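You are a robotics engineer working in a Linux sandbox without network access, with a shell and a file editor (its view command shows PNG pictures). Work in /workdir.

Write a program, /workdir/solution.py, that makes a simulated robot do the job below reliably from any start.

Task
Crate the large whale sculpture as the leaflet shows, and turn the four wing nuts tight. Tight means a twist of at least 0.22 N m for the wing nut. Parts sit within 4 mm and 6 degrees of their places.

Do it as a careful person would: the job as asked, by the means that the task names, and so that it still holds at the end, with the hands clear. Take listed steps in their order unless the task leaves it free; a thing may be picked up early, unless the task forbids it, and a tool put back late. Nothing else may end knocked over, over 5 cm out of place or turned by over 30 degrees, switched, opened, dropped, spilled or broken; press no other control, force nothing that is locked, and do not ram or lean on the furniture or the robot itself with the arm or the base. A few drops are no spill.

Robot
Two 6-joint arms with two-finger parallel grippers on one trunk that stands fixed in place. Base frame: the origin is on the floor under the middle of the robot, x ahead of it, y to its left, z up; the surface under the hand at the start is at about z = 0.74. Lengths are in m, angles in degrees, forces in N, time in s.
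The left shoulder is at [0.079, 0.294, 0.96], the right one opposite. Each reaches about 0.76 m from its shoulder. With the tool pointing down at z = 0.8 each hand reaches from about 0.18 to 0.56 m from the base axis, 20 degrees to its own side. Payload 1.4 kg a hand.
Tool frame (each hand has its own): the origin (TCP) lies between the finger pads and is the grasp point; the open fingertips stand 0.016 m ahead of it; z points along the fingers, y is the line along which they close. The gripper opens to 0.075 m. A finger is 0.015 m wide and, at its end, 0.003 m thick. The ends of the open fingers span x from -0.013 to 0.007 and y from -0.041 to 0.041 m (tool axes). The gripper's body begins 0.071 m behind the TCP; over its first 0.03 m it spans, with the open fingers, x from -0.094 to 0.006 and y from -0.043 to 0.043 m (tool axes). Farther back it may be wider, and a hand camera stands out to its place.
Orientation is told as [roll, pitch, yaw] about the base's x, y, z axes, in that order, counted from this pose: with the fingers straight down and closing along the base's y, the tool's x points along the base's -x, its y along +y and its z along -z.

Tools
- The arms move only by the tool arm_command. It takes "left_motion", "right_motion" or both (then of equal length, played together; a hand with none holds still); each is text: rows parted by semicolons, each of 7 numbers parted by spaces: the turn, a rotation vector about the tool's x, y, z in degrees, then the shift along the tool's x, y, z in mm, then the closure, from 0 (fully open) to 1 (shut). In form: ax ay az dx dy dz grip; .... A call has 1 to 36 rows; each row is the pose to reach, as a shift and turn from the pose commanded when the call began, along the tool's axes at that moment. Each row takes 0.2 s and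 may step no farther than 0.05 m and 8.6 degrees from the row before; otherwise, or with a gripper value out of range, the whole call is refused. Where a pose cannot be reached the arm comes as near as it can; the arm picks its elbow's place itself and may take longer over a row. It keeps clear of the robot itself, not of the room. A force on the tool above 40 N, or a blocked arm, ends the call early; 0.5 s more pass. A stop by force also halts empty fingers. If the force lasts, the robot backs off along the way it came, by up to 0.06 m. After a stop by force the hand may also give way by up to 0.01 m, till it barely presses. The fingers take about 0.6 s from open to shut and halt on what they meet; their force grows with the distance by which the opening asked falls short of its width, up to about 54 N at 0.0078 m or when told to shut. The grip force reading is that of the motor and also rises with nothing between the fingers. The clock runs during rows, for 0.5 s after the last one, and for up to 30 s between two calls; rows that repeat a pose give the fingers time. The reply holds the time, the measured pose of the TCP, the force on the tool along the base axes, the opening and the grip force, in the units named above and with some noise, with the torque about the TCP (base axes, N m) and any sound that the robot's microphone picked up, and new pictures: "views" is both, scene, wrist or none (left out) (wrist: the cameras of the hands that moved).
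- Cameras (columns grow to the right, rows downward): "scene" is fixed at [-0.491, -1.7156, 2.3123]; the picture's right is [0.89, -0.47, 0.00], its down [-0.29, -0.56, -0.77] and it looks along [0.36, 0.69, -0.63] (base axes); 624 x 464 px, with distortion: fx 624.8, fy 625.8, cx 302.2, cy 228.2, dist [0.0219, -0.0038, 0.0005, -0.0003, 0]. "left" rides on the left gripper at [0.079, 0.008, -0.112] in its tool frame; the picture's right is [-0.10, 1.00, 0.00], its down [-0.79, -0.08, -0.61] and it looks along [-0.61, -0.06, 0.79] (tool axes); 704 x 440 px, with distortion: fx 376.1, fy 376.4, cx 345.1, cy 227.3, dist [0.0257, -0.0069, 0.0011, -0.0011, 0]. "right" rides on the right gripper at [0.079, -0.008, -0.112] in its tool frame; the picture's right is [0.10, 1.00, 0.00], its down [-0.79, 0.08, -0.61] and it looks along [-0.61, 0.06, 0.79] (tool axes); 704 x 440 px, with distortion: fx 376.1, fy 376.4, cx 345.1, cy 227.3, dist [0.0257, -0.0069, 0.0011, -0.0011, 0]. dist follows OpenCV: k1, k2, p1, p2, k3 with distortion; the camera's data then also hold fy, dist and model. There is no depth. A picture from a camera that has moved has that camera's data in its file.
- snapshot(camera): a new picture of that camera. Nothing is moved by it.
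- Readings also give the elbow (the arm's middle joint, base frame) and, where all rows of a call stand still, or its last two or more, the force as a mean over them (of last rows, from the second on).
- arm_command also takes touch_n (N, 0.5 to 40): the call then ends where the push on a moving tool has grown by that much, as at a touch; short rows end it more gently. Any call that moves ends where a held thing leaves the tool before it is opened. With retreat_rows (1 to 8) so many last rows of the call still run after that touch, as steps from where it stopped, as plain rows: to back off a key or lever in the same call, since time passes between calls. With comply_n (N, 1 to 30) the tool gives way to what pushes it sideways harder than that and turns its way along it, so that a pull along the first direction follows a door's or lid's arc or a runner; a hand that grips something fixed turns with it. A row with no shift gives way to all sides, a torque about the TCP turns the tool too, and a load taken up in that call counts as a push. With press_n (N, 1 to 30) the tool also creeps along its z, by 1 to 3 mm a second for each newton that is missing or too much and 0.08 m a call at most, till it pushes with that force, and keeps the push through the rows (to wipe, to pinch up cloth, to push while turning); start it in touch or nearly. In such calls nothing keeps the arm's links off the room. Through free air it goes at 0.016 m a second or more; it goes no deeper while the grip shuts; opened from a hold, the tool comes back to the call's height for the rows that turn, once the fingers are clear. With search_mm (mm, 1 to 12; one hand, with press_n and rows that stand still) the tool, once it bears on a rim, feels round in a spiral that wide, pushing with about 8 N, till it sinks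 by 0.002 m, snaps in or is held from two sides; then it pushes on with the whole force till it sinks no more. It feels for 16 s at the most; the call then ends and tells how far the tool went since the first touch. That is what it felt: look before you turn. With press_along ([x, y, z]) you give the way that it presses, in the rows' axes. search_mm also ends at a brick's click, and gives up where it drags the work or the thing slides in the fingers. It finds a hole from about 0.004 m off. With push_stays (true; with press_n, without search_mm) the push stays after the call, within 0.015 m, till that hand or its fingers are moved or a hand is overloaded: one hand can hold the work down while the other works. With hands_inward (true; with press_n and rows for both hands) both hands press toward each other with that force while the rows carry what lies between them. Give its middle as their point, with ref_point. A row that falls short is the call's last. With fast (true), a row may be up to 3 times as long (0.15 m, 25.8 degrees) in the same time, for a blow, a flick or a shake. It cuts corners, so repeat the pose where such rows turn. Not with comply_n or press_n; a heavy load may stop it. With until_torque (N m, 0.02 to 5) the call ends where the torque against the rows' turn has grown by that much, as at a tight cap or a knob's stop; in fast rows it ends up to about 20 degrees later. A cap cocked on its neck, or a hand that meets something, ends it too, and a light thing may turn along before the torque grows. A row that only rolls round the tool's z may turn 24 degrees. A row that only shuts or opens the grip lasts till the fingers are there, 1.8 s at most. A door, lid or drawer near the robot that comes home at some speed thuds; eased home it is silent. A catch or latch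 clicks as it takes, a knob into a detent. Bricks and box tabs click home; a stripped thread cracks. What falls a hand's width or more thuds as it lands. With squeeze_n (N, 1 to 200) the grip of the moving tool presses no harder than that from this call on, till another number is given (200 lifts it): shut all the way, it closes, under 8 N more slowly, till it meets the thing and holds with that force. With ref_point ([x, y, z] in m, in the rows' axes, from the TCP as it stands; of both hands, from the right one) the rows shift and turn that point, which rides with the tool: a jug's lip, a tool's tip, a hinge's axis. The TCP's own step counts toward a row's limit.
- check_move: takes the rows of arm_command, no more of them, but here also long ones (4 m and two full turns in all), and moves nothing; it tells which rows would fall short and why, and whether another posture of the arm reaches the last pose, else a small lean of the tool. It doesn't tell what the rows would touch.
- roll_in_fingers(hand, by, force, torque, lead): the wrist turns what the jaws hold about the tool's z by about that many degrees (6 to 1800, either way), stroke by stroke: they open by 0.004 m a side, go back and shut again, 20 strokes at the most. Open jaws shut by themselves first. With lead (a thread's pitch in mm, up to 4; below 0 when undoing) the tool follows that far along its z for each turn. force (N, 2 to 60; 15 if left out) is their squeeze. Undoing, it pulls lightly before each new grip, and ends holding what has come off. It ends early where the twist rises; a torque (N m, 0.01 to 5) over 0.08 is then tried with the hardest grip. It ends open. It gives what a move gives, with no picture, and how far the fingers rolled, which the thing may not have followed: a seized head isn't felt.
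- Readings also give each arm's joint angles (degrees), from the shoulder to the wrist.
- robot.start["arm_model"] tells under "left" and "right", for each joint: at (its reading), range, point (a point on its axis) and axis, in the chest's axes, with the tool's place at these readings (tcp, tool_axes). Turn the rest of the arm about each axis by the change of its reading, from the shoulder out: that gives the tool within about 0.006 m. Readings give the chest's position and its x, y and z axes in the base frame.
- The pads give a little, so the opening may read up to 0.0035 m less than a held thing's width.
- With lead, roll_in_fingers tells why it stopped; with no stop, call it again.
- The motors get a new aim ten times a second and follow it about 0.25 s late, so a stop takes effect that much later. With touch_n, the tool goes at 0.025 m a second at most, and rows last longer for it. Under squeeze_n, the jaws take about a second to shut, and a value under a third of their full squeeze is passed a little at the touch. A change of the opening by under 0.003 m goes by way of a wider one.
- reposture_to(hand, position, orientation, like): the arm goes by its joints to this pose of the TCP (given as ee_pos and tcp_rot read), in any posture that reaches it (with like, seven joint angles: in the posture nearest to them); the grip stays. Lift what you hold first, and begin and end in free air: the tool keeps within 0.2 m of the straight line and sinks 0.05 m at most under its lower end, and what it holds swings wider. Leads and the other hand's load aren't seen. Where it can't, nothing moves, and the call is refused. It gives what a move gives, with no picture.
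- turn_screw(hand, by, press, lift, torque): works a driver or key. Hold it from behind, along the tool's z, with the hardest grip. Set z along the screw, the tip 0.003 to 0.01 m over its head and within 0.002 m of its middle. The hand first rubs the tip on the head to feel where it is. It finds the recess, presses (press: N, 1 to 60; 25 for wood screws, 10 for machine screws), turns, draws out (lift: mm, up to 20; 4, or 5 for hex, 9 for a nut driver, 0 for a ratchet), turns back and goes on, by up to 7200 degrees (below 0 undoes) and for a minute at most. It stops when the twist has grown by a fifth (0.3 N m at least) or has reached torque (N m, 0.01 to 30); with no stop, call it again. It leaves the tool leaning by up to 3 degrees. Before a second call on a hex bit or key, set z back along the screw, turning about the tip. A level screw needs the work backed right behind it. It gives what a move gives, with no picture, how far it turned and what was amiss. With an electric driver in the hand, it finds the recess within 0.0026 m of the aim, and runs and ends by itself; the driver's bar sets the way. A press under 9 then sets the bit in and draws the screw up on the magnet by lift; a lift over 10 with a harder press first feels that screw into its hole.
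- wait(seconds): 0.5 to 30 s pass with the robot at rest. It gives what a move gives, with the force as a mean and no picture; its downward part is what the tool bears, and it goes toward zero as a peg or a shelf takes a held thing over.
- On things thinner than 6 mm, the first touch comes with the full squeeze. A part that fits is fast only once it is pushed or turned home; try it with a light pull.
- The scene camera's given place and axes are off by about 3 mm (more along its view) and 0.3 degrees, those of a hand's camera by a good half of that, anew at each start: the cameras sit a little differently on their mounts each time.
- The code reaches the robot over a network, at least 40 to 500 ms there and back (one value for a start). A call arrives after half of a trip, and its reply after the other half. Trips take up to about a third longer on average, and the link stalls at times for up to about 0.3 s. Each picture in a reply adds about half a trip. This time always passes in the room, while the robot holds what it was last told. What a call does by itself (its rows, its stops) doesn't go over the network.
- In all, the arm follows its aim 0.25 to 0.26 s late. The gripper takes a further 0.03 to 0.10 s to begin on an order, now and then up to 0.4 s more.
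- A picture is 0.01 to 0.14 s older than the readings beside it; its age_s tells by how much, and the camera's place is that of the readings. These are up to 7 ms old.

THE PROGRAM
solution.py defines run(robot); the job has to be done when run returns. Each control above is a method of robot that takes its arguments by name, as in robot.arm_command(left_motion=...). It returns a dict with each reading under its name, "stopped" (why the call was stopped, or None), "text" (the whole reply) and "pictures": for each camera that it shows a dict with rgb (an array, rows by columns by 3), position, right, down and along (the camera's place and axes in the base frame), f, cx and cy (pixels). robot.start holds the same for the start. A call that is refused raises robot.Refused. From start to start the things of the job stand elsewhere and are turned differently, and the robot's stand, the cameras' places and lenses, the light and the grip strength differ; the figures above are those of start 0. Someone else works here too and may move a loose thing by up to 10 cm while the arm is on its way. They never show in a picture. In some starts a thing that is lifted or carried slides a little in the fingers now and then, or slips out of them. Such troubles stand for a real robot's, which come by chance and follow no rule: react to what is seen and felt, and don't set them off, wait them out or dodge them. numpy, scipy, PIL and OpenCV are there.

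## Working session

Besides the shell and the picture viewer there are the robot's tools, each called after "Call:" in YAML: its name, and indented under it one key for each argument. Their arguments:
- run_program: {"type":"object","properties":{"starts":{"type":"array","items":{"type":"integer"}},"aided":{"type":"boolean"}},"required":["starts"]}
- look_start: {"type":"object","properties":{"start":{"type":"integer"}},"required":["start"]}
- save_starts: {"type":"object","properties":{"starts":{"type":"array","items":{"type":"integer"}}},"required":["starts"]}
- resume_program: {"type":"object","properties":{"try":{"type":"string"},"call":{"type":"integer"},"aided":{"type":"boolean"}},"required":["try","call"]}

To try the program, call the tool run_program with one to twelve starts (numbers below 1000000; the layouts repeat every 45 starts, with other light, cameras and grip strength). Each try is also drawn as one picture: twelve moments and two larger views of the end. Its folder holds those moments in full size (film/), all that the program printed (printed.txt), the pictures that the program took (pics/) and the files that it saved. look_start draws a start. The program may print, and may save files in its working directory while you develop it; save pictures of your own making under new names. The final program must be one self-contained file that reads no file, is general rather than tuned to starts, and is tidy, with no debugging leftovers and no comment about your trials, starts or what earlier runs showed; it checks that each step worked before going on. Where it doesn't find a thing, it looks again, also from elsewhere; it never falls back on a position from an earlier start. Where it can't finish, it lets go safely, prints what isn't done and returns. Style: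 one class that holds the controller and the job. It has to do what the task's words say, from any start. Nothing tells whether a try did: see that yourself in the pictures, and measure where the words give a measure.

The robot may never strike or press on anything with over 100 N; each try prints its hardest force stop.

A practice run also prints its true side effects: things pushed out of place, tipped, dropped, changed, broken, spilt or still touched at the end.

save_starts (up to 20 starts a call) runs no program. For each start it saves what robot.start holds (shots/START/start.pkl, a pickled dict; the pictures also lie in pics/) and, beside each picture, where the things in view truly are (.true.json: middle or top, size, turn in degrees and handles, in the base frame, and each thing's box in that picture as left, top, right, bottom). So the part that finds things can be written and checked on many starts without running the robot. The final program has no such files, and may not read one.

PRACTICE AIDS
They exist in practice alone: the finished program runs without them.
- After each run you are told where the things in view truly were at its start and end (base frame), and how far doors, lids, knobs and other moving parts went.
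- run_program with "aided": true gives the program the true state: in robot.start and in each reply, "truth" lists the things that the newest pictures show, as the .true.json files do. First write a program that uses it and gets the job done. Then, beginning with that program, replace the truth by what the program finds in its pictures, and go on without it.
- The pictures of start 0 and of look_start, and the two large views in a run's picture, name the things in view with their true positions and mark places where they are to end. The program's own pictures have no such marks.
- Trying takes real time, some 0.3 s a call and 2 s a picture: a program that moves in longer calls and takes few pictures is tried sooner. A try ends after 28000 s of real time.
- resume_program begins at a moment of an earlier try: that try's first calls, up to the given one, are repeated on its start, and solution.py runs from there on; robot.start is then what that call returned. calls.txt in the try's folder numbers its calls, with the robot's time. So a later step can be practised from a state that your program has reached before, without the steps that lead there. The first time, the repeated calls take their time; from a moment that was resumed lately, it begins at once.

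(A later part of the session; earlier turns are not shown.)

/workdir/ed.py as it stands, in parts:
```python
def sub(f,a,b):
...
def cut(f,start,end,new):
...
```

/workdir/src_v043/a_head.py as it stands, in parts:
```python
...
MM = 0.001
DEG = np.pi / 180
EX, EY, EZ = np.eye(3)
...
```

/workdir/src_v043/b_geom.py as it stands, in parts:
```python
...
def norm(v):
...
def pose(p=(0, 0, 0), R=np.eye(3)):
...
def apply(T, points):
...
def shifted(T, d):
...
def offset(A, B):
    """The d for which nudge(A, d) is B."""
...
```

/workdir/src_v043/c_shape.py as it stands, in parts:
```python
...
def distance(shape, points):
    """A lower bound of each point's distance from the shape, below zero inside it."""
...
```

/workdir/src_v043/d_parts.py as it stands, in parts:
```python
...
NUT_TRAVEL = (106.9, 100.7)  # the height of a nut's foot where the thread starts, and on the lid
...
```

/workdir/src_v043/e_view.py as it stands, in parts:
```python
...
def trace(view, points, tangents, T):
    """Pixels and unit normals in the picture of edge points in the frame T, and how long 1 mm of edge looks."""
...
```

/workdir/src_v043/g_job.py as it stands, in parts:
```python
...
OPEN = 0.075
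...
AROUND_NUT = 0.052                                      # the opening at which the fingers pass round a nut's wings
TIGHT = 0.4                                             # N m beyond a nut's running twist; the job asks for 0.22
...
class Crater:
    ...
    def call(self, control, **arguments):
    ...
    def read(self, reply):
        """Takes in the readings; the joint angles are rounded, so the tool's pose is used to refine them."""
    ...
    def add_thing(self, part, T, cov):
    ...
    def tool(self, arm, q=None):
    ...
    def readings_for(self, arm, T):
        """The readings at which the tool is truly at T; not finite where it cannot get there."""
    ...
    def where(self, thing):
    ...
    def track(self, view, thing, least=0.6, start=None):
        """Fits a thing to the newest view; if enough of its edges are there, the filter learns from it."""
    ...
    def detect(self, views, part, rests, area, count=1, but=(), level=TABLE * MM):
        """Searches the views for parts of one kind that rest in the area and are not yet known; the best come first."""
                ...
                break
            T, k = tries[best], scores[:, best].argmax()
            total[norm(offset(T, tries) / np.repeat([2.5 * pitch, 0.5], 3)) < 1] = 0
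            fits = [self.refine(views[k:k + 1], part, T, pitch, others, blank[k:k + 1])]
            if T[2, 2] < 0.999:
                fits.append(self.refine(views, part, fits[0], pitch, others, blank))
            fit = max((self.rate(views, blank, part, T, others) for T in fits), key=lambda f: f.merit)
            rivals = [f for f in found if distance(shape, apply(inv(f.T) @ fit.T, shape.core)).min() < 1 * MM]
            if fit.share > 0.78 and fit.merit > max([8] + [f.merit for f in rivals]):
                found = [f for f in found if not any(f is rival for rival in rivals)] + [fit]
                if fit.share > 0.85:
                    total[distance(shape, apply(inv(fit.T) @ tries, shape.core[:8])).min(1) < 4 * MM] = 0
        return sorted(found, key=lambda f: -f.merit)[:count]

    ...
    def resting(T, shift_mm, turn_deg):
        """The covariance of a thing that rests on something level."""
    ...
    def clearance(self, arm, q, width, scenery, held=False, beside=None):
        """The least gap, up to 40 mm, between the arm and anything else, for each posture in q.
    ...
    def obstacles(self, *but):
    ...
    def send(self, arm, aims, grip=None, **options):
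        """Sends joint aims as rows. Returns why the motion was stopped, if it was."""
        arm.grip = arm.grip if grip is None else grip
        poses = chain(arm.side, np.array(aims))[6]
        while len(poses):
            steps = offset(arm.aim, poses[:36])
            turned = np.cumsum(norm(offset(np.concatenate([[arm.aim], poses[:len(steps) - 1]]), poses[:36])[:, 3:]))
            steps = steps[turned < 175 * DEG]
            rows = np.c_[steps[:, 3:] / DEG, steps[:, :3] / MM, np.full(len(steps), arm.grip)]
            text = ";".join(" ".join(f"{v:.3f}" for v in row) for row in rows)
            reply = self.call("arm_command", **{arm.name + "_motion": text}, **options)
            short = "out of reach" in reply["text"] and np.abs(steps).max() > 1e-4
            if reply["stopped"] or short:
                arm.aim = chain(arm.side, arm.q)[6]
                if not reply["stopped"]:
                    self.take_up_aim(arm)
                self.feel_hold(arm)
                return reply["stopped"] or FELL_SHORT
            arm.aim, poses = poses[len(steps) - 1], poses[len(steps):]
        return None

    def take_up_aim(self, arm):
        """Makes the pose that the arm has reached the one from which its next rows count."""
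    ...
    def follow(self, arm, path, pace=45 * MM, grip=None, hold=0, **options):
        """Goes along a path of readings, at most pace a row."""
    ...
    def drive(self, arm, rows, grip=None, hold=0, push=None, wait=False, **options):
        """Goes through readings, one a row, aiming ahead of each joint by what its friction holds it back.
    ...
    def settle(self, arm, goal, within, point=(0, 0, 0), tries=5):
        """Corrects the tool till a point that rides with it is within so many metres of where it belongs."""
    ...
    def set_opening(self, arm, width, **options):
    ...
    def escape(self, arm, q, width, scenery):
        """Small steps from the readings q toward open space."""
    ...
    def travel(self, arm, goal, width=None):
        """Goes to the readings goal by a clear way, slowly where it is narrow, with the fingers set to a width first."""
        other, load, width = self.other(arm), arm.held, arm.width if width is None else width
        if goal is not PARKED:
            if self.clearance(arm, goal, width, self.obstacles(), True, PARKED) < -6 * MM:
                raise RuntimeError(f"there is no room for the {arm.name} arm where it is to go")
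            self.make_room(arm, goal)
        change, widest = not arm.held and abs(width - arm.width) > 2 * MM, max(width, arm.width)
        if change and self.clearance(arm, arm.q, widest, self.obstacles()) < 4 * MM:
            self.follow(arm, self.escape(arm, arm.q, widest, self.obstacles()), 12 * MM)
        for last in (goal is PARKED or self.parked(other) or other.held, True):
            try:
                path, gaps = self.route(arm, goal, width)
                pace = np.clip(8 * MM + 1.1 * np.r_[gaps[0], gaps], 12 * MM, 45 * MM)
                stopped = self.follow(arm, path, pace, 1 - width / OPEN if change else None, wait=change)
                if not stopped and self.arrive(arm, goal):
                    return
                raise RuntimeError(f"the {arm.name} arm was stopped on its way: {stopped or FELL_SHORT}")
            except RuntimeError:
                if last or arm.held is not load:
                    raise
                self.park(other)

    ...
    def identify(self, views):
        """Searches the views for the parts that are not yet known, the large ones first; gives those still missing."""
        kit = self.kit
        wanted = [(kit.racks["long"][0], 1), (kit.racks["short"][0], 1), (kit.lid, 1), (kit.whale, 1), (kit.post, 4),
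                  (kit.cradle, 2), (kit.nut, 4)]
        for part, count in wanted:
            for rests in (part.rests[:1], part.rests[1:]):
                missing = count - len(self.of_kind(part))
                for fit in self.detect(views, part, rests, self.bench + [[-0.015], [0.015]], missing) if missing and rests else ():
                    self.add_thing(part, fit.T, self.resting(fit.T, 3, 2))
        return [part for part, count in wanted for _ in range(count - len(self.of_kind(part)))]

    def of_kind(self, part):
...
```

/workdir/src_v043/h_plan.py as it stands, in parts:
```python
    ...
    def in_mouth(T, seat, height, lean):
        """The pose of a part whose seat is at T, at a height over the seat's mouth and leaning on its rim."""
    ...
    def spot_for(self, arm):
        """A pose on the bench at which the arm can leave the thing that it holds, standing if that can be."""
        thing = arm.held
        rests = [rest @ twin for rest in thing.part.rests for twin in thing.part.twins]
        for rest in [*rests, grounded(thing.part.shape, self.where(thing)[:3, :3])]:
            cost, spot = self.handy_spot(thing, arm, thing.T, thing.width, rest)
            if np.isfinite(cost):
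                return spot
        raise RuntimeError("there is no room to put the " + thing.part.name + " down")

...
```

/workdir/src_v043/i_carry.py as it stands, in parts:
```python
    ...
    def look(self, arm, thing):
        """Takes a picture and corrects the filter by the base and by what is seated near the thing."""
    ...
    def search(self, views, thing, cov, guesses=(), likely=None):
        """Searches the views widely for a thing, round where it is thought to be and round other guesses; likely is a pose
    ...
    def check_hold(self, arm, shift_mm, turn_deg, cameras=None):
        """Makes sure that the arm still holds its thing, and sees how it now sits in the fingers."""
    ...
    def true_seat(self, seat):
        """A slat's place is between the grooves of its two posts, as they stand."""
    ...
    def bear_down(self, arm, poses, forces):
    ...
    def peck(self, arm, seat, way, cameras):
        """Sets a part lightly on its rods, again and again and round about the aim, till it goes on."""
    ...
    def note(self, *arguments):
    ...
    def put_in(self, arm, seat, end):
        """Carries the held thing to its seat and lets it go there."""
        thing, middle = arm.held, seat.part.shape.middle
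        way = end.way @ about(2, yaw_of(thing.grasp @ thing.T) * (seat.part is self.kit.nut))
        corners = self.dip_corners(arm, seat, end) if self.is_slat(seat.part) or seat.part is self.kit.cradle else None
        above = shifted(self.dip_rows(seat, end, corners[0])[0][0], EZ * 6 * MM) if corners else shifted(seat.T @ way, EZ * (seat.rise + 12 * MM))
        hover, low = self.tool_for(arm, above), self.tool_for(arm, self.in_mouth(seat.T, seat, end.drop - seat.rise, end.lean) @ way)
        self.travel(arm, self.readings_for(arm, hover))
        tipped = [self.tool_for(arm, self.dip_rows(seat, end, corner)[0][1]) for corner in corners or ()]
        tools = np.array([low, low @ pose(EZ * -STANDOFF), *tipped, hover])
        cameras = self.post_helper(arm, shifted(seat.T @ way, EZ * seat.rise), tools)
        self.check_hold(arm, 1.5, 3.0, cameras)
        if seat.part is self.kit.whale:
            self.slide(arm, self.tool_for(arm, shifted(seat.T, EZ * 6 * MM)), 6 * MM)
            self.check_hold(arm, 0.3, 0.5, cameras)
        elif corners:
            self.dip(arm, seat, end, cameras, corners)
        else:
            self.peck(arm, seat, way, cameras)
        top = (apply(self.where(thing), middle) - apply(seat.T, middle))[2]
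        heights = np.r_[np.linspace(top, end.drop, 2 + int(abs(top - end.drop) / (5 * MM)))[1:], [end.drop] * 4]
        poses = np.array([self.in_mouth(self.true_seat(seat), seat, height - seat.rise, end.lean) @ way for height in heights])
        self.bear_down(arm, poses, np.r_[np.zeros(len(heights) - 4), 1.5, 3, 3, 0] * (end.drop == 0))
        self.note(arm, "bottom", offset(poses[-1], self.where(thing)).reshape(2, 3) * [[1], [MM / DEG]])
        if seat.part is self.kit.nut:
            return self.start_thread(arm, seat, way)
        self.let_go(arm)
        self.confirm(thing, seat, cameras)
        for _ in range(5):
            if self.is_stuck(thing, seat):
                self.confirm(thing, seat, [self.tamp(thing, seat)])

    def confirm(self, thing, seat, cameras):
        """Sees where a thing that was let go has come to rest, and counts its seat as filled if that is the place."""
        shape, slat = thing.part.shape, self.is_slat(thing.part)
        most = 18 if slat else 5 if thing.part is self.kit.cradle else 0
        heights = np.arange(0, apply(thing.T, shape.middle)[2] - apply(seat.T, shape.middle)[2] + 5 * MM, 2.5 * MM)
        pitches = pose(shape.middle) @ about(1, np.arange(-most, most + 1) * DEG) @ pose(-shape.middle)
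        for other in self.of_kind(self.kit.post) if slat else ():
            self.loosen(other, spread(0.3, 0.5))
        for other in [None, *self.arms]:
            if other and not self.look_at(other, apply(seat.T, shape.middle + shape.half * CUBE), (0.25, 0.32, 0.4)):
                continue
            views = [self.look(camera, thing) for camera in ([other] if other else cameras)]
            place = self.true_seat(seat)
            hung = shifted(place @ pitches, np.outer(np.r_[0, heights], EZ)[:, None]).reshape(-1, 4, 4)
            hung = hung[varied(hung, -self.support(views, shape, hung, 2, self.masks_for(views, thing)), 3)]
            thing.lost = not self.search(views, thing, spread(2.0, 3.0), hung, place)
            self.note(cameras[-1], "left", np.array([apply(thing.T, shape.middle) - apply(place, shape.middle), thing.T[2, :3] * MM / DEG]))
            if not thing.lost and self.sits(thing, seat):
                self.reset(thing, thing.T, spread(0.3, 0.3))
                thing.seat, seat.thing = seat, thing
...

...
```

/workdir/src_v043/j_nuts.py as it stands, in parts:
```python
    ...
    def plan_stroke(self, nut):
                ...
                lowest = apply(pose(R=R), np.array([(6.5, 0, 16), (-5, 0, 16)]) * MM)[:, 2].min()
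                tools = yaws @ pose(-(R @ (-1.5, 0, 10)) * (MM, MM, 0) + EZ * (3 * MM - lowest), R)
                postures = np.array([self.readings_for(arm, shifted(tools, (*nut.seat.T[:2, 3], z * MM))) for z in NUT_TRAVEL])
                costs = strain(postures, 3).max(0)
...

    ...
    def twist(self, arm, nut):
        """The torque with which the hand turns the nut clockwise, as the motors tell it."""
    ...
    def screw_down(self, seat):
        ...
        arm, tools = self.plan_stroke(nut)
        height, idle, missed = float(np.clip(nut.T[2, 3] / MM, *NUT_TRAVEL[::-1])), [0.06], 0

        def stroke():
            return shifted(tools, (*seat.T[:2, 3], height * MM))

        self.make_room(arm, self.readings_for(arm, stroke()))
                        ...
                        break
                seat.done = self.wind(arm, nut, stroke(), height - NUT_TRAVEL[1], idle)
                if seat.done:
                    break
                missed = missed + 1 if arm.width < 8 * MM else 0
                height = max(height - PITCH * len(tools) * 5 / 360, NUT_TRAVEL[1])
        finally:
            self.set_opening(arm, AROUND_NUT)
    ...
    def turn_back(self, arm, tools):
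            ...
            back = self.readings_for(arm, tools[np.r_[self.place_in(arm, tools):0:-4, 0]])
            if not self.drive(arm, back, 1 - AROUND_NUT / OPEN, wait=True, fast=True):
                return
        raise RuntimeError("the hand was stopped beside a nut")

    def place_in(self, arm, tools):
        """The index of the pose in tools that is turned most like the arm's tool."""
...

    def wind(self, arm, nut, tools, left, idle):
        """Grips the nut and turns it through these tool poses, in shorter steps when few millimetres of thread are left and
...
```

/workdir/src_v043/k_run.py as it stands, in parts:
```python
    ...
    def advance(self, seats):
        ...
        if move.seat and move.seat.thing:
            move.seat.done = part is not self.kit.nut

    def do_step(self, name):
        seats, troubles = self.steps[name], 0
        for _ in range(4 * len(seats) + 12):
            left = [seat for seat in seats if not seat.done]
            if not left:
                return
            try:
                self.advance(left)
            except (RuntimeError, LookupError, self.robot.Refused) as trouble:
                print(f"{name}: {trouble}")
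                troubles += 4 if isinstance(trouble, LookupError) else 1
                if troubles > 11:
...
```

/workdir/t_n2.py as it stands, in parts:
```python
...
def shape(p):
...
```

```bash
cd /workdir; cat > e1.py <<'E'
from ed import *
# stops by force
sub('g_','''                if not reply["stopped"]:
                    self.take_up_aim(arm)
''','''                if not reply["stopped"] or "its limit" in reply["stopped"] or "blocked" in reply["stopped"]:
                    self.take_up_aim(arm)
''')
# fingers shut only in the open
sub('g_','''            self.follow(arm, self.escape(arm, arm.q, widest, self.obstacles()), 12 * MM)
''','''            self.follow(arm, self.escape(arm, arm.q, widest, self.obstacles()), 12 * MM)
            if width < arm.width and self.clearance(arm, arm.q, width, self.obstacles()) < 4 * MM:
                self.travel(arm, goal)
                self.set_opening(arm, width)
                return
''')
# false finds
sub('g_','''            if fit.share > 0.78 and fit.merit > max([8] + [f.merit for f in rivals]):
''','''            in_the_open = distance(self.room, apply(fit.T, shape.middle)[None])[0] > -12 * MM
            if in_the_open and fit.share > 0.78 and fit.merit > max([8] + [f.merit for f in rivals]):
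''')
sub('g_','''            for rests in (part.rests[:1], part.rests[1:]):
                missing = count - len(self.of_kind(part))
                for fit in self.detect(views, part, rests, self.bench + [[-0.015], [0.015]], missing) if missing and rests else ():
                    self.add_thing(part, fit.T, self.resting(fit.T, 3, 2))
''','''            for rests, least in ((part.rests[:1], 0.0), (part.rests[1:], 0.85)):
                missing = count - len(self.of_kind(part))
                for fit in self.detect(views, part, rests, self.bench + [[-0.015], [0.015]], missing) if missing and rests else ():
                    if fit.share > least:
                        self.add_thing(part, fit.T, self.resting(fit.T, 3, 2))
''')
# staged lowering
cut('i_','''        top = (apply(self.where(thing), middle) - apply(seat.T, middle))[2]
''','''        if seat.part is self.kit.nut:
            return self.start_thread''','''        self.lower(arm, seat, end, way, cameras)
''')
sub('i_','''        thing, middle = arm.held, seat.part.shape.middle
        way = end.way @''','''        thing = arm.held
        way = end.way @''')
sub('i_','''    def confirm(self, thing, seat, cameras):
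''','''    def lower(self, arm, seat, end, way, cameras):
        """Takes the held thing down to where it is to be let go. A post may bind on its rod, so it goes in stages and is eased
        where it lags; if it keeps binding, it is left to slide home by itself."""
        thing, middle, binds = arm.held, seat.part.shape.middle, 0

        def height():
            return (apply(self.where(thing), middle) - apply(seat.T, middle))[2]

        def go(heights, forces):
            poses = [self.in_mouth(self.true_seat(seat), seat, level - seat.rise, end.lean) @ way for level in heights]
            self.bear_down(arm, np.array(poses), forces)

        while seat.part is self.kit.post and (top := height()) > 22 * MM:
            go(top - np.array([4.5, 9, 13.5, 18, 18]) * MM, np.zeros(5))
            self.note(arm, "stage", np.array([top, height()]))
            if height() > top - 7 * MM:
                go(height() + np.array([-8, -3, 2, 2]) * MM, np.zeros(4))
                self.check_hold(arm, 0.5, 1.0, cameras)
                binds, shallow = binds + 1, height() > seat.rise - 8 * MM
                if binds > 3 and shallow:
                    raise RuntimeError("the post binds on its rod")
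                if binds > 3:
                    return
                if shallow:
                    self.peck(arm, seat, way, cameras)
        heights = np.linspace(height(), end.drop, 2 + int(abs(height() - end.drop) / (5 * MM)))[1:]
        go(np.r_[heights, [end.drop] * 4], np.r_[0 * heights, 1.5, 3, 3, 0] * (end.drop == 0))
        self.note(arm, "bottom", np.array([height() - end.drop]))

    def confirm(self, thing, seat, cameras):
''')
# nuts
sub('j_','''                tools = yaws @ pose(-(R @ (-1.5, 0, 10)) * (MM, MM, 0) + EZ * (3 * MM - lowest), R)
''','''                tools = yaws @ pose((EX * tilt / 15 - R @ (-1.5, 0, 10)) * (MM, MM, 0) + EZ * (3 * MM - lowest), R)
''')
sub('j_','''        height, idle, missed = float(np.clip(nut.T[2, 3] / MM, *NUT_TRAVEL[::-1])), [0.06], 0

        def stroke():
            return shifted(tools, (*seat.T[:2, 3], height * MM))
''','''        height, missed, deeper = float(np.clip(nut.T[2, 3] / MM, *NUT_TRAVEL[::-1])), 0, 0.0
        twists = Record(idle=[0.06], stiff=0)

        def stroke():
            return shifted(tools, (*seat.T[:2, 3], height * MM)) @ pose(EZ * deeper)
''')
sub('j_','''height - NUT_TRAVEL[1], idle)
''','''height - NUT_TRAVEL[1], twists)
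''')
sub('j_','''                missed = missed + 1 if arm.width < 8 * MM else 0
''','''                missed = missed + 1 if arm.width < 8 * MM else 0
                deeper = min(deeper + 1.5 * MM * (missed > 0), 3 * MM)
''')
sub('j_','''            if not self.drive(arm, back, 1 - AROUND_NUT / OPEN, wait=True, fast=True):
                return
''','''            stopped = self.drive(arm, back, 1 - AROUND_NUT / OPEN, wait=True, fast=True)
            if not stopped and self.settle(arm, tools[0], 4 * MM, (0, 0, 10 * MM), 2) < 6 * MM:
                return
''')
cut('j_','''    def wind(self''',None,'''    def wind(self, arm, nut, tools, left, twists):
        """Grips the nut and turns it through these tool poses, in shorter steps when few millimetres of thread are left and
        when it grows stiff. twists collects those of free running and counts the stiff ones. Tells whether the nut is tight."""
        postures, place = self.readings_for(arm, tools), 0
        self.set_opening(arm, 0.0)
        for _ in range(len(tools) + 5):
            if norm(self.tool(arm)[:3, 3] - tools[place, :3, 3]) > 14 * MM:
                raise RuntimeError("the hand has strayed from a nut")
            running = max(np.median(twists.idle), 0.05)
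            extra = self.twist(arm, nut) - running
            self.note(arm, "twist %.1f %d %.2f" % (left, place, extra), offset(tools[place], self.tool(arm)).reshape(2, 3) * [[1], [MM / DEG]])
            twists.stiff += extra > TIGHT - 0.1
            wanted = TIGHT - 0.1 * (twists.stiff > 10)
            if extra > wanted:
                self.call("wait", seconds=0.5)
                if self.twist(arm, nut) - running > wanted - 0.05:
                    return arm.width > 1.5 * MM
            elif extra < 0.12 and place:
                twists.idle.append(extra + running)
            if place == len(tools) - 1:
                break
            last = min(place + (1 if extra > 0.12 else 7 if left < 0.9 else 11 if left < 2 else len(tools)), len(tools) - 1)
            rows = postures[np.r_[place + 3:last:3, last, last]]
            guard = dict(until_torque=0.5) if len(rows) > 5 else {}
            push = np.outer(np.r_[np.full(len(rows) - 1, 2.0 * (left > 3.3)), 0], np.r_[-EZ, 0, 0, 0])
            stopped = self.drive(arm, rows, push=push, fast=len(rows) > 2, **guard)
            place = self.place_in(arm, tools) if stopped else last
        return False
''')
# review of the cradles
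sub('k_','''            move.seat.done = part is not self.kit.nut
''','''            move.seat.done = part is not self.kit.nut
        if part is self.kit.cradle and all(seat.done for seat in self.steps["cradles"]):
            self.review(move.arm, self.steps["cradles"])

    def review(self, arm, seats):
        """Looks once more at parts that stand loose in their seats; a seat from which one has gone counts as empty again."""
        view = self.look(arm, self.base)
        for seat in [seat for seat in seats if not self.track(view, seat.thing).found]:
            thing, seat.thing, seat.done = seat.thing, None, False
            thing.seat = None
            self.confirm(thing, seat, [arm])
            seat.done = seat.thing is not None
''')
E
python e1.py; cat src/b_geom.py | sed -n 1,104p | grep -n "^def " ; grep -n "def distance" -A14 src/c_shape.py; grep -n "def tool_turn" -A6 src/f_arm.py
python - <<'E'
import re,glob,numpy as np
# how far the hand is from plan in strokes
mx=[];first=[]
for f in sorted(glob.glob('/workdir/runs/04[013]_*/trace.txt')):
    for l in open(f):
        m=re.search(r'twist ([\d.]+) (\d+) (-?[\d.]+) \[(.*?)\]',l)
        if m:
            a=np.array([float(x) for x in m.group(4).split()]); 
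            (first if m.group(2)=='0' else mx).append((np.linalg.norm(a),f[14:26],l[:70]))
for L in (first,mx):
    v=np.array([x[0] for x in L]); print(len(v),np.percentile(v,[50,90,99,99.9]).round(1),(v>4).mean(),(v>6).mean())
    for x in sorted(L)[-8:]: print(x)
E
```

```text
5:def among(item, items):
9:def unit(v):
14:def norm(v):
18:def wrap(angle, period=2 * np.pi):
22:def turn(vector):
27:def rotvec(R):
31:def pose(p=(0, 0, 0), R=np.eye(3)):
38:def flat(x, y, z, yaw=0.0):
43:def inv(T):
48:def apply(T, points):
55:def shifted(T, d):
59:def swung(T, vector, point):
64:def nudge(T, d):
69:def offset(A, B):
75:def adjoint(T):
83:def yaw_of(T):
87:def spread(shift_mm, turn_deg, axes=np.eye(3)):
93:def grid(area, pitch, level):
98:def varied(poses, costs, count):
119:def distance(shape, points):
120-    """A lower bound of each point's distance from the shape, below zero inside it."""
121-    planes = shape.planes.reshape(-1, 4).astype(np.float32)
122-    heights = planes[:, :3] @ points.reshape(-1, 3).T.astype(np.float32) + planes[:, 3:]
123-    return heights.reshape(*shape.planes.shape[:2], -1).max(1).min(0).reshape(points.shape[:-1])
124-
125-
126-def gaps_to(scenery, middles, radii, most):
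127-    """The gap, up to most, between each ball and the nearest of some [(shape, pose)]."""
128-    points, radii = np.ascontiguousarray(middles.reshape(-1, 3).T), np.broadcast_to(radii, middles.shape[:-1]).ravel()
129-    gaps, low, high = np.full(len(radii), most), (points - radii).min(1), (points + radii).max(1)
130-    for shape, T in scenery:
131-        middle, half = apply(T, shape.middle), np.abs(T[:3, :3]) @ shape.half + most
132-        if (middle + half > low).all() and (middle - half < high).all():
133-            local = T[:3, :3].T @ (points - middle[:, None])
134:def tool_turn(heading, tilt, yaw=0.0):
135-    """The tool's axes when it leans by tilt toward the heading and is rolled by yaw; all in degrees."""
136-    return turn(EZ * heading * DEG) @ turn(EY * -tilt * DEG) @ turn(EZ * yaw * DEG) * (-1, 1, -1)
137-
138-
139-def lookouts(side):
140-    """Postures well above the bench from which to search it."""
1627 [ 2.4  6.5 14.8 23.6] 0.22003687768899816 0.11555009219422249
(np.float64(18.39728240800798), '043_start205', '[845 1692] twist 4.2 0 -0.03 [-14.9 -10.7  -1.4] [ 2.4 -2.8 -3.3] F [4')
(np.float64(19.13400114978569), '041_start160', '[837 1781] twist 4.4 0 -0.04 [-14.7 -11.9  -2.9] [ 1.9 -2.1 -2.6] F [4')
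(np.float64(19.76891499298836), '043_start147', '[700 1620] twist 0.5 0 -0.04 [ 3.8 19.4 -0.1] [-3.5  1.2  4.2] F [-7. ')
(np.float64(20.54166497633529), '043_start147', '[669 1565] twist 0.6 0 -0.05 [-14.2 -14.4   3.6] [ 2.2 -2.5 -4.3] F [-')
(np.float64(21.124630174277605), '043_start147', '[615 1458] twist 4.2 0 -0.02 [11.  17.9 -2.2] [-3.4  1.3  5.4] F [-3. ')
(np.float64(21.501860384627186), '041_start160', '[951 1965] twist 0.1 0 -0.07 [-18.4  -9.1   6.4] [ 0.9 -3.  -3.4] F [3')
(np.float64(27.11198996754019), '043_start147', '[661 1552] twist 0.6 0 0.08 [-17.6  12.1  16.7] [-2.5 -2.3 -2.5] F [-7')
(np.float64(29.859169445917278), '043_start147', '[708 1633] twist 0.0 0 -0.10 [-13.4  15.1  22. ] [-3.2 -1.1 -1.3] F [-')
3486 [ 2.7 11.9 19.8 33.3] 0.38812392426850256 0.30407343660355707
(np.float64(28.249778760195625), '041_start160', '[924 1928] twist 0.5 7 0.03 [-27.4  -5.2  -4.5] [ 1.  -6.4 -2. ] F [-1')
(np.float64(29.581582107791327), '041_start160', '[911 1908] twist 0.9 7 0.03 [-28.5  -3.9  -6.9] [ 1.  -6.3 -2.1] F [-1')
(np.float64(29.81761224511446), '041_start160', '[931 1939] twist 0.5 7 0.03 [-29.4  -1.3  -4.8] [ 1.  -6.9 -2.6] F [ 3')
(np.float64(33.05056731736991), '043_start147', '[717 1649] twist 0.0 7 0.05 [32.4  6.3 -1.7] [-2.7  6.6  2.4] F [-2. -')
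(np.float64(33.59360058106306), '041_start160', '[952 1966] twist 0.1 7 -0.05 [-30.   -8.2 -12.7] [ 1.3 -6.7 -1.7] F [-')
(np.float64(43.4109433207803), '041_start160', '[960 1978] twist 0.1 7 -0.19 [-41.9  -9.7  -5.9] [ 2.3 -9.5 -2.6] F [-')
(np.float64(54.52540692191118), '043_start171', '[827 1696] twist 5.8 6 -0.22 [-49.8 -15.7 -15.7] [ 7.6 -9.3 -4.3] F [-')
(np.float64(61.393484996374006), '043_start171', '[826 1695] twist 5.8 6 0.03 [-55.6 -22.2 -13.6] [  6.5 -11.   -6.3] F ')
```

```bash
cd /workdir; python - <<'E'
import re,glob,numpy as np
for f in sorted(glob.glob('/workdir/runs/04[13]_*/trace.txt')):
    seg=[];out=[]
    for l in open(f):
        if 'STROKE' in l: seg=[l.split('STROKE')[1].strip(),[],0];out.append(seg)
        if 'left the tool' in l and seg: seg[2]+=1
        m=re.search(r'twist ([\d.]+) (\d+) (-?[\d.]+) \[(.*?)\].* w ([\d.]+)',l)
        if m:
            a=np.array([float(x) for x in m.group(4).split()]); seg[1].append((np.linalg.norm(a),int(m.group(2)),float(m.group(5))))
    print(f[14:26],end=' ')
    for s,v,k in out:
        if not v: continue
        v=np.array(v); w=s.split(); print('| %s%s/%s n%d %.0f/%.0f lo%d L%d'%(w[0][0],w[-1],w[-3],len(v),np.median(v[:,0]),v[:,0].max(),(v[:,2]<8).sum(),k),end=' ')
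    print()
E
grep "twist\|STOPPED\|STROKE" runs/043_start147/trace.txt | sed -n '/\[61[0-9] /,/\[67[0-9] /p' | cut -c1-130 | head -40
```

```text
041_start126 
041_start127 
041_start128 
041_start129 | r0/165 n34 1/3 lo0 L0 | r35/155 n36 5/6 lo0 L1 | r0/165 n36 1/3 lo0 L0 | r0/165 n35 1/4 lo0 L0 
041_start130 | r5/165 n34 2/3 lo0 L0 | r45/145 n49 2/10 lo10 L1 | r0/165 n32 1/4 lo0 L0 | r0/165 n34 2/4 lo0 L0 
041_start131 | r0/165 n40 1/3 lo0 L0 | l5/165 n36 2/4 lo0 L0 | r0/165 n41 1/2 lo0 L0 | l0/165 n37 1/2 lo0 L0 
041_start132 | r5/165 n31 2/3 lo0 L0 | l0/165 n35 2/4 lo0 L0 | r0/165 n32 1/3 lo0 L0 | l10/165 n33 2/3 lo0 L0 
041_start133 | r45/155 n34 8/14 lo4 L0 | l50/125 n55 2/4 lo0 L0 | r0/165 n28 2/4 lo4 L0 | l5/165 n33 3/5 lo0 L0 
041_start134 
041_start160 | r45/145 n31 4/12 lo8 L0 | r0/165 n36 1/4 lo0 L0 | r20/165 n35 1/4 lo0 L0 | r45/105 n101 11/43 lo63 L5 | r45/100 n84 10/23 lo41 L5 
041_start165 | r45/145 n36 4/12 lo8 L0 | l50/125 n85 3/9 lo25 L0 | r0/165 n32 1/3 lo0 L1 | l5/165 n34 2/3 lo0 L0 
041_start170 
043_start137 | r45/135 n50 4/9 lo4 L0 | r5/165 n41 2/3 lo0 L0 | r20/165 n38 2/4 lo0 L0 | r0/165 n36 1/2 lo0 L0 
043_start147 | r30/155 n34 3/5 lo0 L0 | r45/125 n76 13/33 lo51 L1 | r5/165 n46 3/6 lo0 L0 | r0/165 n31 1/3 lo0 L0 
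043_start151 
043_start153 | r45/155 n35 6/21 lo0 L0 | l50/125 n59 2/5 lo0 L0 | r0/165 n34 2/4 lo0 L0 | l5/165 n34 2/5 lo0 L0 
043_start162 | r45/155 n41 3/9 lo6 L0 | l50/110 n75 3/12 lo20 L1 | r0/165 n31 2/2 lo0 L0 | l20/165 n35 2/7 lo0 L0 
043_start169 | r50/110 n67 4/13 lo15 L1 | l10/165 n123 11/20 lo113 L7 | l10/165 n196 13/22 lo173 L20 | l10/165 n88 14/19 lo79 L8 
043_start171 | r35/155 n38 3/7 lo1 L0 | r0/165 n32 1/2 lo0 L0 | r5/165 n31 4/9 lo0 L0 | r45/135 n6 16/61 lo6 L0 
043_start172 | l45/150 n113 6/10 lo84 L0 | l45/150 n156 9/16 lo137 L1 | l45/150 n145 8/12 lo130 L0 | l45/150 n99 8/12 lo90 L0 
043_start173 
043_start179 | r45/135 n48 5/10 lo17 L0 | l50/125 n63 2/9 lo2 L0 | r0/165 n31 3/4 lo0 L0 | l5/165 n32 2/5 lo0 L0 
043_start205 | r45/145 n35 5/11 lo4 L0 | r0/165 n31 1/3 lo0 L0 | r15/165 n35 2/3 lo0 L0 | r45/105 n58 6/18 lo15 L0 
043_start215 | r35/155 n38 4/7 lo0 L0 | r45/120 n56 2/9 lo0 L0 | r0/165 n43 1/3 lo0 L0 | r5/165 n34 2/5 lo0 L0 
[612 1451] twist 4.5 0 -0.12 [ 8.8 -3.2 -0.8] [0.5 1.  0.5] F [-1. -1.  1.] w 22.6
[613 1454] twist 4.5 25 0.10 [13.6 -4.4 -1.9] [0.7 2.6 0.1] F [-6. -4.  2.] w 22.8
[615 1458] twist 4.2 0 -0.02 [11.  17.9 -2.2] [-3.4  1.3  5.4] F [-3. -4.  5.] w 0.1
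[616 1461] twist 4.2 25 -0.00 [ 10.  -15.    1.2] [ 3.  -0.5 -5.8] F [-7. -4.  1.] w 0.1
[620 1468] twist 3.7 0 -0.08 [-0.9  0.4 10. ] [-0.7 -0.3 -1.7] F [-3. -1.  2.] w 14.2
[621 1471] twist 3.7 25 0.04 [2.1 1.  8.7] [ 0.2 -0.1 -0.5] F [-4. -3.  0.] w 14.1
[623 1475] twist 3.4 0 -0.18 [ 1.6 -1.6  5.9] [-0.6 -0.3 -1.3] F [-3. -1.  2.] w 14.0
[624 1478] twist 3.4 25 0.05 [4.5 0.5 6.1] [0.2 0.3 0.1] F [-4. -3.  0.] w 14.0
[628 1486] twist 2.9 0 -0.04 [3.5 0.6 5.5] [-0.7 -0.3  0.1] F [0. 0. 3.] w 34.0
[629 1489] twist 2.9 25 0.02 [4.2 1.1 5.8] [ 0.3 -0.1 -0.4] F [-3. -1.  2.] w 34.0
[631 1494] twist 2.5 0 -0.10 [ 1.5 -1.   5.5] [-0.4 -0.1 -0.9] F [-1.  0.  4.] w 13.9
[632 1497] twist 2.5 25 0.03 [3.  1.  6.7] [ 0.3 -0.4 -0.1] F [-3. -4.  1.] w 13.8
[634 1501] twist 2.1 0 -0.16 [ 1.4 -0.7  5. ] [-0.3  0.1 -0.8] F [-2. -0.  3.] w 14.1
[635 1504] twist 2.1 25 0.04 [3.4 0.7 5.9] [ 0.1 -0.6  0.1] F [-2. -3.  1.] w 14.0
[637 1509] twist 1.8 0 -0.09 [10.4 -0.3 -4.2] [0.  1.1 1.2] F [ 0. -2.  5.] w 0.0
[638 1510] twist 1.8 11 -0.04 [ 8.9 -6.6  3.6] [ 1.8  1.5 -0. ] F [4. 1. 3.] w 0.0
[639 1512] twist 1.8 22 -0.09 [ 2.5 -9.5  5.6] [ 2.2 -1.1 -0.9] F [-2. -3.  3.] w 0.0
[640 1514] twist 1.8 25 -0.01 [  1.  -13.6   6.6] [ 3.  -1.6 -2.6] F [-4. -5.  2.] w 0.0
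[644 1522] twist 1.7 0 -0.11 [11.1  0.1 -4.9] [-0.1  1.1  1.3] F [-2. -4.  3.] w 3.0
[645 1524] twist 1.7 11 -0.08 [21.   3.1 -4.5] [0.1 5.2 0.3] F [ 0. -1.  7.] w 3.0
[646 1526] twist 1.7 22 0.22 [13.9  1.2 -6.4] [-0.3  2.1 -1.8] F [-7. -5.  4.] w 2.8
[647 1527] twist 1.7 23 0.12 [12.4 -0.2 -5. ] [ 0.1  2.  -1.5] F [-3. -3.  4.] w 2.8
[648 1528] twist 1.7 25 0.18 [12.4 -0.  -4.6] [-0.4  1.8 -1.4] F [-6. -4.  2.] w 2.8
[649 1531] STOPPED arm_command stopped in row 7 (right hand): the force on the tool passed its limit at 40 N (the readings are fro
[650 1533] STOPPED arm_command stopped in row 5 (right hand): the force on the tool passed its limit at 40 N (the readings are fro
[654 1539] twist 1.1 0 -0.07 [ 4.6 10.3  1.3] [-1.9  0.8  1.7] F [-4. -3.  6.] w 0.0
[655 1540] twist 1.1 11 -0.02 [5.9 9.5 6.4] [-1.   0.9 -2.2] F [-2. -1.  3.] w 0.0
[656 1542] twist 1.1 22 -0.03 [ 4.7 16.8  0.9] [-2.5 -2.1 -1.5] F [-0.  0.  1.] w 0.0
[657 1544] twist 1.1 25 0.01 [ 6.9 18.   0.3] [-3.3 -1.6  0.1] F [-3. -2.  1.] w 0.0
[661 1552] STOPPED arm_command stopped in row 1 (right hand): the held thing left the tool; the commanded pose is now the measured
[661 1552] twist 0.6 0 0.08 [-17.6  12.1  16.7] [-2.5 -2.3 -2.5] F [-7. -0.  2.] w 0.1
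[662 1553] twist 0.6 7 0.00 [-9.9 -9.9  7.5] [ 0.9 -1.8 -1.9] F [3. 3. 2.] w 0.1
[663 1555] twist 0.6 14 -0.04 [-20.   -6.7  10.6] [ 0.8 -4.4 -0.9] F [-1. -0.  0.] w 0.1
[664 1557] twist 0.6 21 -0.12 [-21.3   3.4  11.8] [ 0.  -4.4  1.5] F [-1. -2.  1.] w 0.1
[665 1558] twist 0.6 25 -0.11 [-13.4   8.2  15.2] [-0.7 -3.6  2. ] F [-4. -3. -1.] w 0.1
[669 1565] twist 0.6 0 -0.05 [-14.2 -14.4   3.6] [ 2.2 -2.5 -4.3] F [-5.  1.  2.] w 0.4
[670 1567] twist 0.6 7 0.02 [ 12.3 -16.1   4.5] [ 2.   1.8 -0. ] F [5. 2. 1.] w 0.4
```

```bash
cd /workdir; python - <<'E'
import re
for r,k,n in (('043_start169',1,60),('043_start172',0,50)):
    L=open(f'runs/{r}/trace.txt').read().split('STROKE')[k+1].split('\n')
    print(r,L[0])
    c=0
    for l in L[1:]:
        if 'twist' in l or 'STOP' in l or 'track' in l and ' nut' in l:
            print(re.sub(r' +',' ',l)[:105]); c+=1
            if c>n: break
E
```

```text
043_start169  left (-63.0 118.0 106.9|0.0 0.0 39.0) 165 tilt 10
[737 1545] track left nut ok share 0.87 seen 87 sur 0 [ 0.05 0.12 0.43 0.1 -0.17 -0.35]
[740 1550] twist 6.2 0 -0.45 [-0.2 0.8 -0.6] [-0.2 -0. 1.5] F [-1. 1. 0.] w 4.7
[741 1553] twist 6.2 33 -0.01 [-0.2 -1.2 0.1] [ 0.5 -0.1 -0.3] F [0. 1. 1.] w 2.7
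[743 1557] track left nut ok share 0.90 seen 101 sur 1 [-0.14 0.21 0.68 -0.05 -0.38 0.35]
[744 1559] twist 6.2 0 -0.03 [ 1. -1.6 -0.3] [ 0.4 0.4 -0.1] F [ 0. -1. 1.] w 2.5
[745 1562] twist 6.2 33 -0.01 [ 0.9 -1.6 0.3] [ 0.4 0. -0.6] F [-3. 2. -2.] w 2.5
[747 1566] track left nut ok share 0.89 seen 101 sur 1 [-0.21 0.23 0.4 -0.18 -0.54 0.74]
[748 1568] twist 6.0 0 0.01 [-0.4 -1.8 -0.7] [ 0.4 0.1 -0.2] F [-0. -0. 0.] w 2.9
[749 1571] twist 6.0 33 -0.01 [ 0.1 -1. -0.4] [ 0.2 -0.1 -0.6] F [2. 1. 2.] w 2.9
[751 1575] track left nut ok share 0.89 seen 100 sur 1 [ 0.05 0.11 0.51 -0.15 -0.54 0.87]
[752 1577] twist 5.5 0 -0.01 [ 1.6 -1.8 -0.1] [ 0.4 0.2 -0.2] F [-0. -1. 1.] w 2.5
[753 1580] twist 5.5 33 0.03 [ 2.1 -0.7 0.5] [ 0.1 0. -0.8] F [-4. 2. -0.] w 2.5
[755 1584] track left nut ok share 0.89 seen 99 sur 0 [ 0.05 0.18 0.48 -0. 0.01 1.07]
[756 1585] twist 5.2 0 -0.10 [ 2.6 -0.8 0.4] [ 0.2 0.2 -0.3] F [-1. 0. 0.] w 2.6
[757 1588] twist 5.2 33 0.02 [ 2.9 -0.6 0.3] [ 0.2 0.2 -0.8] F [-1. 0. 1.] w 2.6
[759 1592] track left nut ok share 0.93 seen 101 sur 1 [-0.11 0.14 0.01 -0.45 -0.4 1.11]
[760 1594] twist 4.9 0 -0.05 [ 1. -1.4 -0.5] [ 0.3 0.2 -0.1] F [-2. 0. -0.] w 2.7
[761 1597] twist 4.9 33 0.00 [ 1.3 -0.8 0.1] [ 0.3 0.2 -0.6] F [-3. 2. -0.] w 2.7
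[763 1601] track left nut ok share 0.90 seen 101 sur 1 [-0. 0.15 0.61 -0.38 -0.61 1. ]
[764 1603] twist 4.5 0 -0.09 [ 0.8 -1.2 -0.5] [ 0.2 0.2 -0.2] F [-3. 1. -0.] w 2.8
[765 1606] twist 4.5 33 0.02 [ 1. -0.7 -0.1] [ 0.4 -0. -0.5] F [-5. 3. 1.] w 2.8
[767 1610] track left nut ok share 0.89 seen 100 sur 0 [ 0.03 0.19 0.02 -0.15 -0.19 0.86]
[768 1612] twist 4.0 0 -0.06 [ 1.9 -2. -0.1] [ 0.2 0.1 -0.2] F [-1. -0. 0.] w 2.6
[769 1616] twist 4.0 33 -0.05 [ 2.5 -0.7 0.7] [ 0.2 0.1 -0.5] F [ 0. 1. -1.] w 2.6
[771 1619] track left nut ok share 0.85 seen 100 sur 0 [ 0.02 0.15 0.43 -0.14 -0.19 0.77]
[772 1621] twist 3.5 0 -0.05 [ 0.6 -1.3 -0.9] [ 0.3 0.2 -0.3] F [-3. 1. -0.] w 2.6
[773 1624] twist 3.5 33 0.01 [ 1.5 -0.9 -0.2] [ 0.3 0. -0.4] F [-4. 2. 0.] w 2.6
[775 1629] track left nut ok share 0.83 seen 100 sur 0 [-0.03 0.14 -0.05 -0.17 -0.26 0.71]
[776 1631] twist 3.0 0 -0.05 [ 1.3 -1.4 -0.2] [ 0.5 0.2 -0.1] F [-2. 1. 0.] w 2.5
[777 1634] twist 3.0 33 -0.00 [ 2.1 -0.7 0.4] [ 0.1 0.2 -0.3] F [-4. 2. -1.] w 2.5
[779 1638] track left nut ok share 0.87 seen 100 sur 0 [ 0.01 0.09 0.41 -0.14 -0.24 0.75]
[780 1640] twist 2.4 0 -0.03 [ 0.3 -1.8 -2. ] [ 0.4 0.2 -0.3] F [-1. 0. 0.] w 2.8
[781 1643] twist 2.4 33 0.02 [ 1. -0.6 -2. ] [ 0.3 0.1 -0.6] F [0. 1. 1.] w 2.8
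[783 1647] track left nut ok share 0.85 seen 100 sur 0 [-0.02 0.16 0.01 -0.23 -0.21 0.94]
[784 1649] twist 2.0 0 -0.08 [ 1.7 -1.4 -1.1] [ 0.2 0.1 -0.1] F [-2. 1. -0.] w 2.6
[785 1650] twist 2.0 11 0.05 [ 1.1 -0.3 -0.9] [-0. 0. -0.1] F [-1. -0. 1.] w 2.6
[786 1652] twist 2.0 22 -0.04 [ 2. -0.5 -1. ] [ 0.2 0.5 -0.7] F [-4. 2. -1.] w 2.6
[787 1654] twist 2.0 33 -0.03 [ 2.4 -0.4 -0.7] [-0.1 0.4 -0.7] F [-2. 1. 1.] w 2.6
[789 1658] track left nut ok share 0.86 seen 100 sur 1 [-0.17 0.23 0.57 -0.18 -0.33 0.8 ]
[790 1660] twist 1.5 0 -0.01 [ 1.1 -1.9 -0.5] [ 0.2 0. -0.1] F [-0. 0. 0.] w 2.7
[791 1662] twist 1.5 11 0.27 [ 1. -2.1 -0.7] [-0.1 0. -2.1] F [ 3. -2. -2.] w 3.3
[792 1663] twist 1.5 12 0.30 [ 0.7 -0.9 0.4] [-0.1 0.1 -2.7] F [-0. -1. 2.] w 3.3
[793 1664] twist 1.5 13 0.30 [ 1. -2.1 0.1] [-0.1 0.2 -2.6] F [-1. -1. 1.] w 2.8
[794 1665] twist 1.5 14 0.52 [ 0.6 -0.7 -0.3] [-0.2 0.3 -3.5] F [-0. -2. -1.] w 3.0
[797 1669] track left nut ok share 0.88 seen 109 sur 1 [-0.28 0.14 0.23 0.61 0.31 -1.75]
[798 1671] twist 1.1 0 -0.11 [-0.2 8.6 -1. ] [-1.8 0.2 0.7] F [-1. 0. 2.] w 9.7
[799 1673] twist 1.1 11 -0.27 [ 8.6 2.5 -2.7] [-0.4 1.7 1.8] F [-1. 0. 0.] w 3.0
[800 1674] twist 1.1 22 0.40 [ 8.2 -8.8 -2.5] [ 1.5 1.8 -3.4] F [-4. 1. 1.] w 7.4
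[801 1676] twist 1.1 23 0.38 [ 8. -8.2 -2.7] [ 1.5 1.7 -3.6] F [-3. -1. 2.] w 7.0
[802 1676] twist 1.1 24 0.36 [ 8.1 -8.8 -2.5] [ 1.5 1.6 -3.7] F [-4. -0. 1.] w 7.1
[803 1678] twist 1.1 25 0.29 [ 7.7 -9.7 -2.9] [ 2. 1.4 -3.2] F [-5. 1. 1.] w 7.4
[804 1679] twist 1.1 26 0.17 [ 7.5 -10.1 -3.2] [ 2.2 1.4 -2.6] F [-3. -1. 4.] w 7.2
[805 1680] STOPPED arm_command stopped in row 2 (left hand): the held thing left the tool; the commanded 
[805 1680] twist 1.1 27 -0.03 [ 9.2 -11. -6.9] [ 2.1 1.8 -1. ] F [-3. 2. -0.] w 0.0
[806 1681] twist 1.1 33 0.03 [ 1.1 2.6 -0.3] [-0.6 -0.4 -0.4] F [-5. 3. -2.] w 0.0
[808 1686] track left nut ok share 0.89 seen 111 sur 0 [-0.08 -0.02 -0.14 0.3 0.05 0.03]
[809 1687] twist 0.7 0 -0.11 [ 1. 8.5 -1.3] [-1.5 0.6 0.8] F [-3. 1. 0.] w 9.9
[810 1689] twist 0.7 7 -0.30 [ 7.2 5.9 -3.1] [-1. 1.3 1.6] F [ 3. -1. 1.] w 5.6
[811 1690] twist 0.7 14 0.28 [ 9.5 -0.7 -3.5] [-0.1 2.1 -2.2] F [ 2. -2. 2.] w 2.8
[812 1691] twist 0.7 15 0.34 [ 9.6 -1.1 -2.8] [ 0. 2.2 -3.2] F [-3. 0. 0.] w 3.0
[813 1692] twist 0.7 16 0.37 [ 9.4 -1.7 -3.1] [ 0.1 2.3 -3.5] F [-5. 2. 1.] w 3.6
043_start172  left (63.0 118.0 106.9|0.0 0.0 -18.1) 150 tilt 45
[527 1216] track left nut ok share 0.87 seen 88 sur 1 [ 0.1 0.09 -0.12 -0.56 0.57 2.36]
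[530 1221] twist 6.2 0 -0.11 [ 2.6 -1. -3.1] [0.3 0.3 0.1] F [-3. 2. 0.] w 2.2
[531 1224] twist 6.2 30 -0.15 [ 3.7 -0.1 -4.3] [-0.2 1.6 -0.2] F [ 6. -0. 3.] w 2.2
[533 1228] track left nut ok share 0.85 seen 98 sur 1 [-0.26 -0.15 -0.64 -0.02 -0.4 -4.02]
[534 1229] twist 5.6 0 -0.14 [-1.1 -0.8 0.3] [ 0.2 0.1 -0.8] F [-1. 2. 0.] w 13.8
[535 1232] twist 5.6 30 0.00 [-0.3 0.5 -0.4] [0. 0.7 0.1] F [-2. 0. 0.] w 13.8
[537 1236] twist 5.1 0 -0.13 [ 1.3 -0.6 -3.5] [0.4 0.2 0.1] F [-2. 1. 0.] w 2.6
[538 1239] twist 5.1 30 -0.07 [ 1.5 0.5 -3.8] [-0.3 1.2 -0.1] F [5. 0. 3.] w 2.6
[540 1243] track left nut ok share 0.89 seen 98 sur 3 [-0.67 -0.5 0.47 0.2 -0.45 -3.88]
[541 1244] twist 4.6 0 -0.03 [-1.2 -1. 0.9] [-0.2 -0.1 -0.4] F [-0. 1. 0.] w 13.5
[542 1247] twist 4.6 30 -0.02 [-0. 1.1 -0.2] [-0.2 0.4 0.1] F [-2. 2. -0.] w 13.6
[544 1251] twist 4.1 0 -0.11 [ 0.3 -0.8 0.7] [-0. 0.3 -0.4] F [-3. 4. 0.] w 13.7
[545 1254] twist 4.1 30 -0.01 [ 2.2 1. -1. ] [-0.2 1.1 0.1] F [-2. 0. 0.] w 13.7
[547 1258] twist 3.7 0 -0.13 [ 2.3 -1.5 -4.6] [0.5 0.3 0.5] F [-1. 0. 1.] w 2.7
[548 1261] twist 3.7 30 -0.07 [ 2.2 0.5 -4.8] [-0.3 1.4 -0.2] F [ 4. -0. 4.] w 2.7
[550 1265] track left nut ok share 0.89 seen 98 sur 2 [-0.71 -0.41 0.02 0.27 -0.45 0.74]
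[551 1267] twist 3.1 0 -0.08 [-2. -1. 1.3] [ 0.3 -0.2 -0.4] F [-2. 3. -0.] w 13.7
[552 1270] twist 3.1 30 0.00 [-1. 1.2 0.7] [-0.1 0.4 0.2] F [-2. -1. 0.] w 13.7
[554 1274] track left nut ok share 0.84 seen 106 sur 3 [-0.72 -0.25 0.64 -0.65 -0.57 2.47]
[555 1275] twist 2.6 0 -0.04 [0.5 0.4 1. ] [-0.3 0.2 -0.2] F [-1. 1. -0.] w 13.4
[556 1278] twist 2.6 30 -0.04 [ 1.4 0.4 -0.5] [-0.3 1.2 0.1] F [ 2. -1. 1.] w 13.5
[558 1282] twist 2.2 0 -0.11 [ 1.9 -0.4 -4.2] [0.1 0.5 0.2] F [-2. 1. 1.] w 2.8
[559 1285] twist 2.2 30 0.04 [ 2.4 0.6 -4.5] [-0.4 1.5 -0.3] F [-3. 1. 0.] w 2.8
[561 1289] track left nut ok share 0.81 seen 99 sur 2 [-0.39 -0.38 -0.39 -0.23 -0.63 -4.04]
[562 1291] twist 1.7 0 -0.13 [-1.8 -0.5 2. ] [-0.2 0. -0.4] F [-3. 4. -0.] w 13.7
[563 1292] twist 1.7 11 0.02 [-1.7 -2. 1.5] [-0.6 -0.1 -0. ] F [ 3. -3. 1.] w 13.7
[564 1294] twist 1.7 22 0.03 [-1.1 0.4 1.7] [-0.6 0.4 0.2] F [-1. -0. 0.] w 13.7
[565 1295] twist 1.7 30 -0.07 [-0.9 0.9 1.1] [-0.1 0.7 0.6] F [ 2. -2. 2.] w 13.7
[567 1300] twist 1.2 0 -0.07 [ 1.7 -0.4 1. ] [-0.2 0.4 -0.2] F [-1. 2. -0.] w 13.6
[568 1302] twist 1.2 11 -0.02 [ 2.4 -0.3 0.4] [-0.9 0.9 -0. ] F [ 1. -2. 0.] w 13.7
[569 1303] twist 1.2 22 0.03 [2.4 0.7 0.3] [-0.6 1.1 0.1] F [-2. 2. 0.] w 13.7
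[570 1304] twist 1.2 30 -0.12 [ 2.8 1.1 -0.6] [-0.3 1.2 0.1] F [ 5. -1. 4.] w 13.7
[572 1308] track left nut ok share 0.89 seen 103 sur 1 [-0.46 -0.25 0.71 -0.52 -0.22 0.65]
[573 1310] twist 0.7 0 -0.08 [ 0.6 -0.1 2.1] [-0.2 0.1 -0. ] F [-3. 4. -0.] w 13.7
[574 1311] twist 0.7 7 0.03 [ 1.4 -0.7 1.3] [-0.7 0.2 -0. ] F [ 0. -1. 0.] w 13.8
[575 1313] twist 0.7 14 0.07 [ 1.3 -0.2 1. ] [-0.8 0.7 0.1] F [ 1. -2. -1.] w 13.8
[576 1314] twist 0.7 21 0.00 [2. 0.3 0.9] [-0.4 1. 0.3] F [-4. 2. -0.] w 13.8
[577 1316] twist 0.7 28 0.01 [2.2 0.6 0.8] [0. 1.3 0.4] F [-5. 1. -2.] w 13.8
[578 1317] twist 0.7 30 0.04 [2.5 0.5 0.3] [-0.2 1.2 0.2] F [-2. -1. -1.] w 13.8
[580 1321] twist 0.3 0 -0.15 [ 4.2 -0.4 -3.9] [0.2 0.2 0.5] F [-2. 0. 1.] w 2.6
[581 1322] twist 0.3 7 0.19 [ 3.8 -2.3 -3.9] [-1. 0.5 0.2] F [-2. -2. 2.] w 2.7
[582 1323] twist 0.3 8 0.17 [ 4. -2.3 -3.7] [-1. 0.7 0.1] F [-2. -1. 2.] w 2.7
[583 1324] twist 0.3 9 0.23 [ 3.6 -2.3 -3.8] [-1. 0.7 -0.2] F [-3. -1. 2.] w 2.7
[584 1325] twist 0.3 10 0.31 [ 3.7 -2.3 -3.6] [-1.2 0.9 -0.6] F [-1. -1. 2.] w 2.8
[585 1326] twist 0.3 11 0.32 [ 3.7 -2.5 -3.6] [-1.3 1.1 -0.8] F [-3. -0. 2.] w 2.8
[586 1327] twist 0.3 12 0.42 [ 3.5 -2.5 -3.8] [-1.4 1.1 -0.9] F [-0. -3. 2.] w 2.8
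[589 1331] track left nut ok share 0.77 seen 100 sur 3 [-0.67 0.77 0.15 -0.23 0.45 0.05]
[590 1333] twist 0.0 0 -0.24 [1.1 3.2 2.1] [-0.9 0.3 0.9] F [-2. 3. -0.] w 22.4
[591 1334] twist 0.0 7 0.19 [ 4.4 -2.1 -3.8] [-0.5 0.7 0.2] F [-2. -0. 1.] w 2.9
[592 1335] twist 0.0 8 0.17 [ 4.3 -2.1 -4.2] [-1. 0.8 -0.1] F [-1. -1. 2.] w 2.9
[593 1336] twist 0.0 9 0.20 [ 4.1 -2.2 -3.8] [-1. 1. -0.2] F [-3. -1. 2.] w 2.9
```

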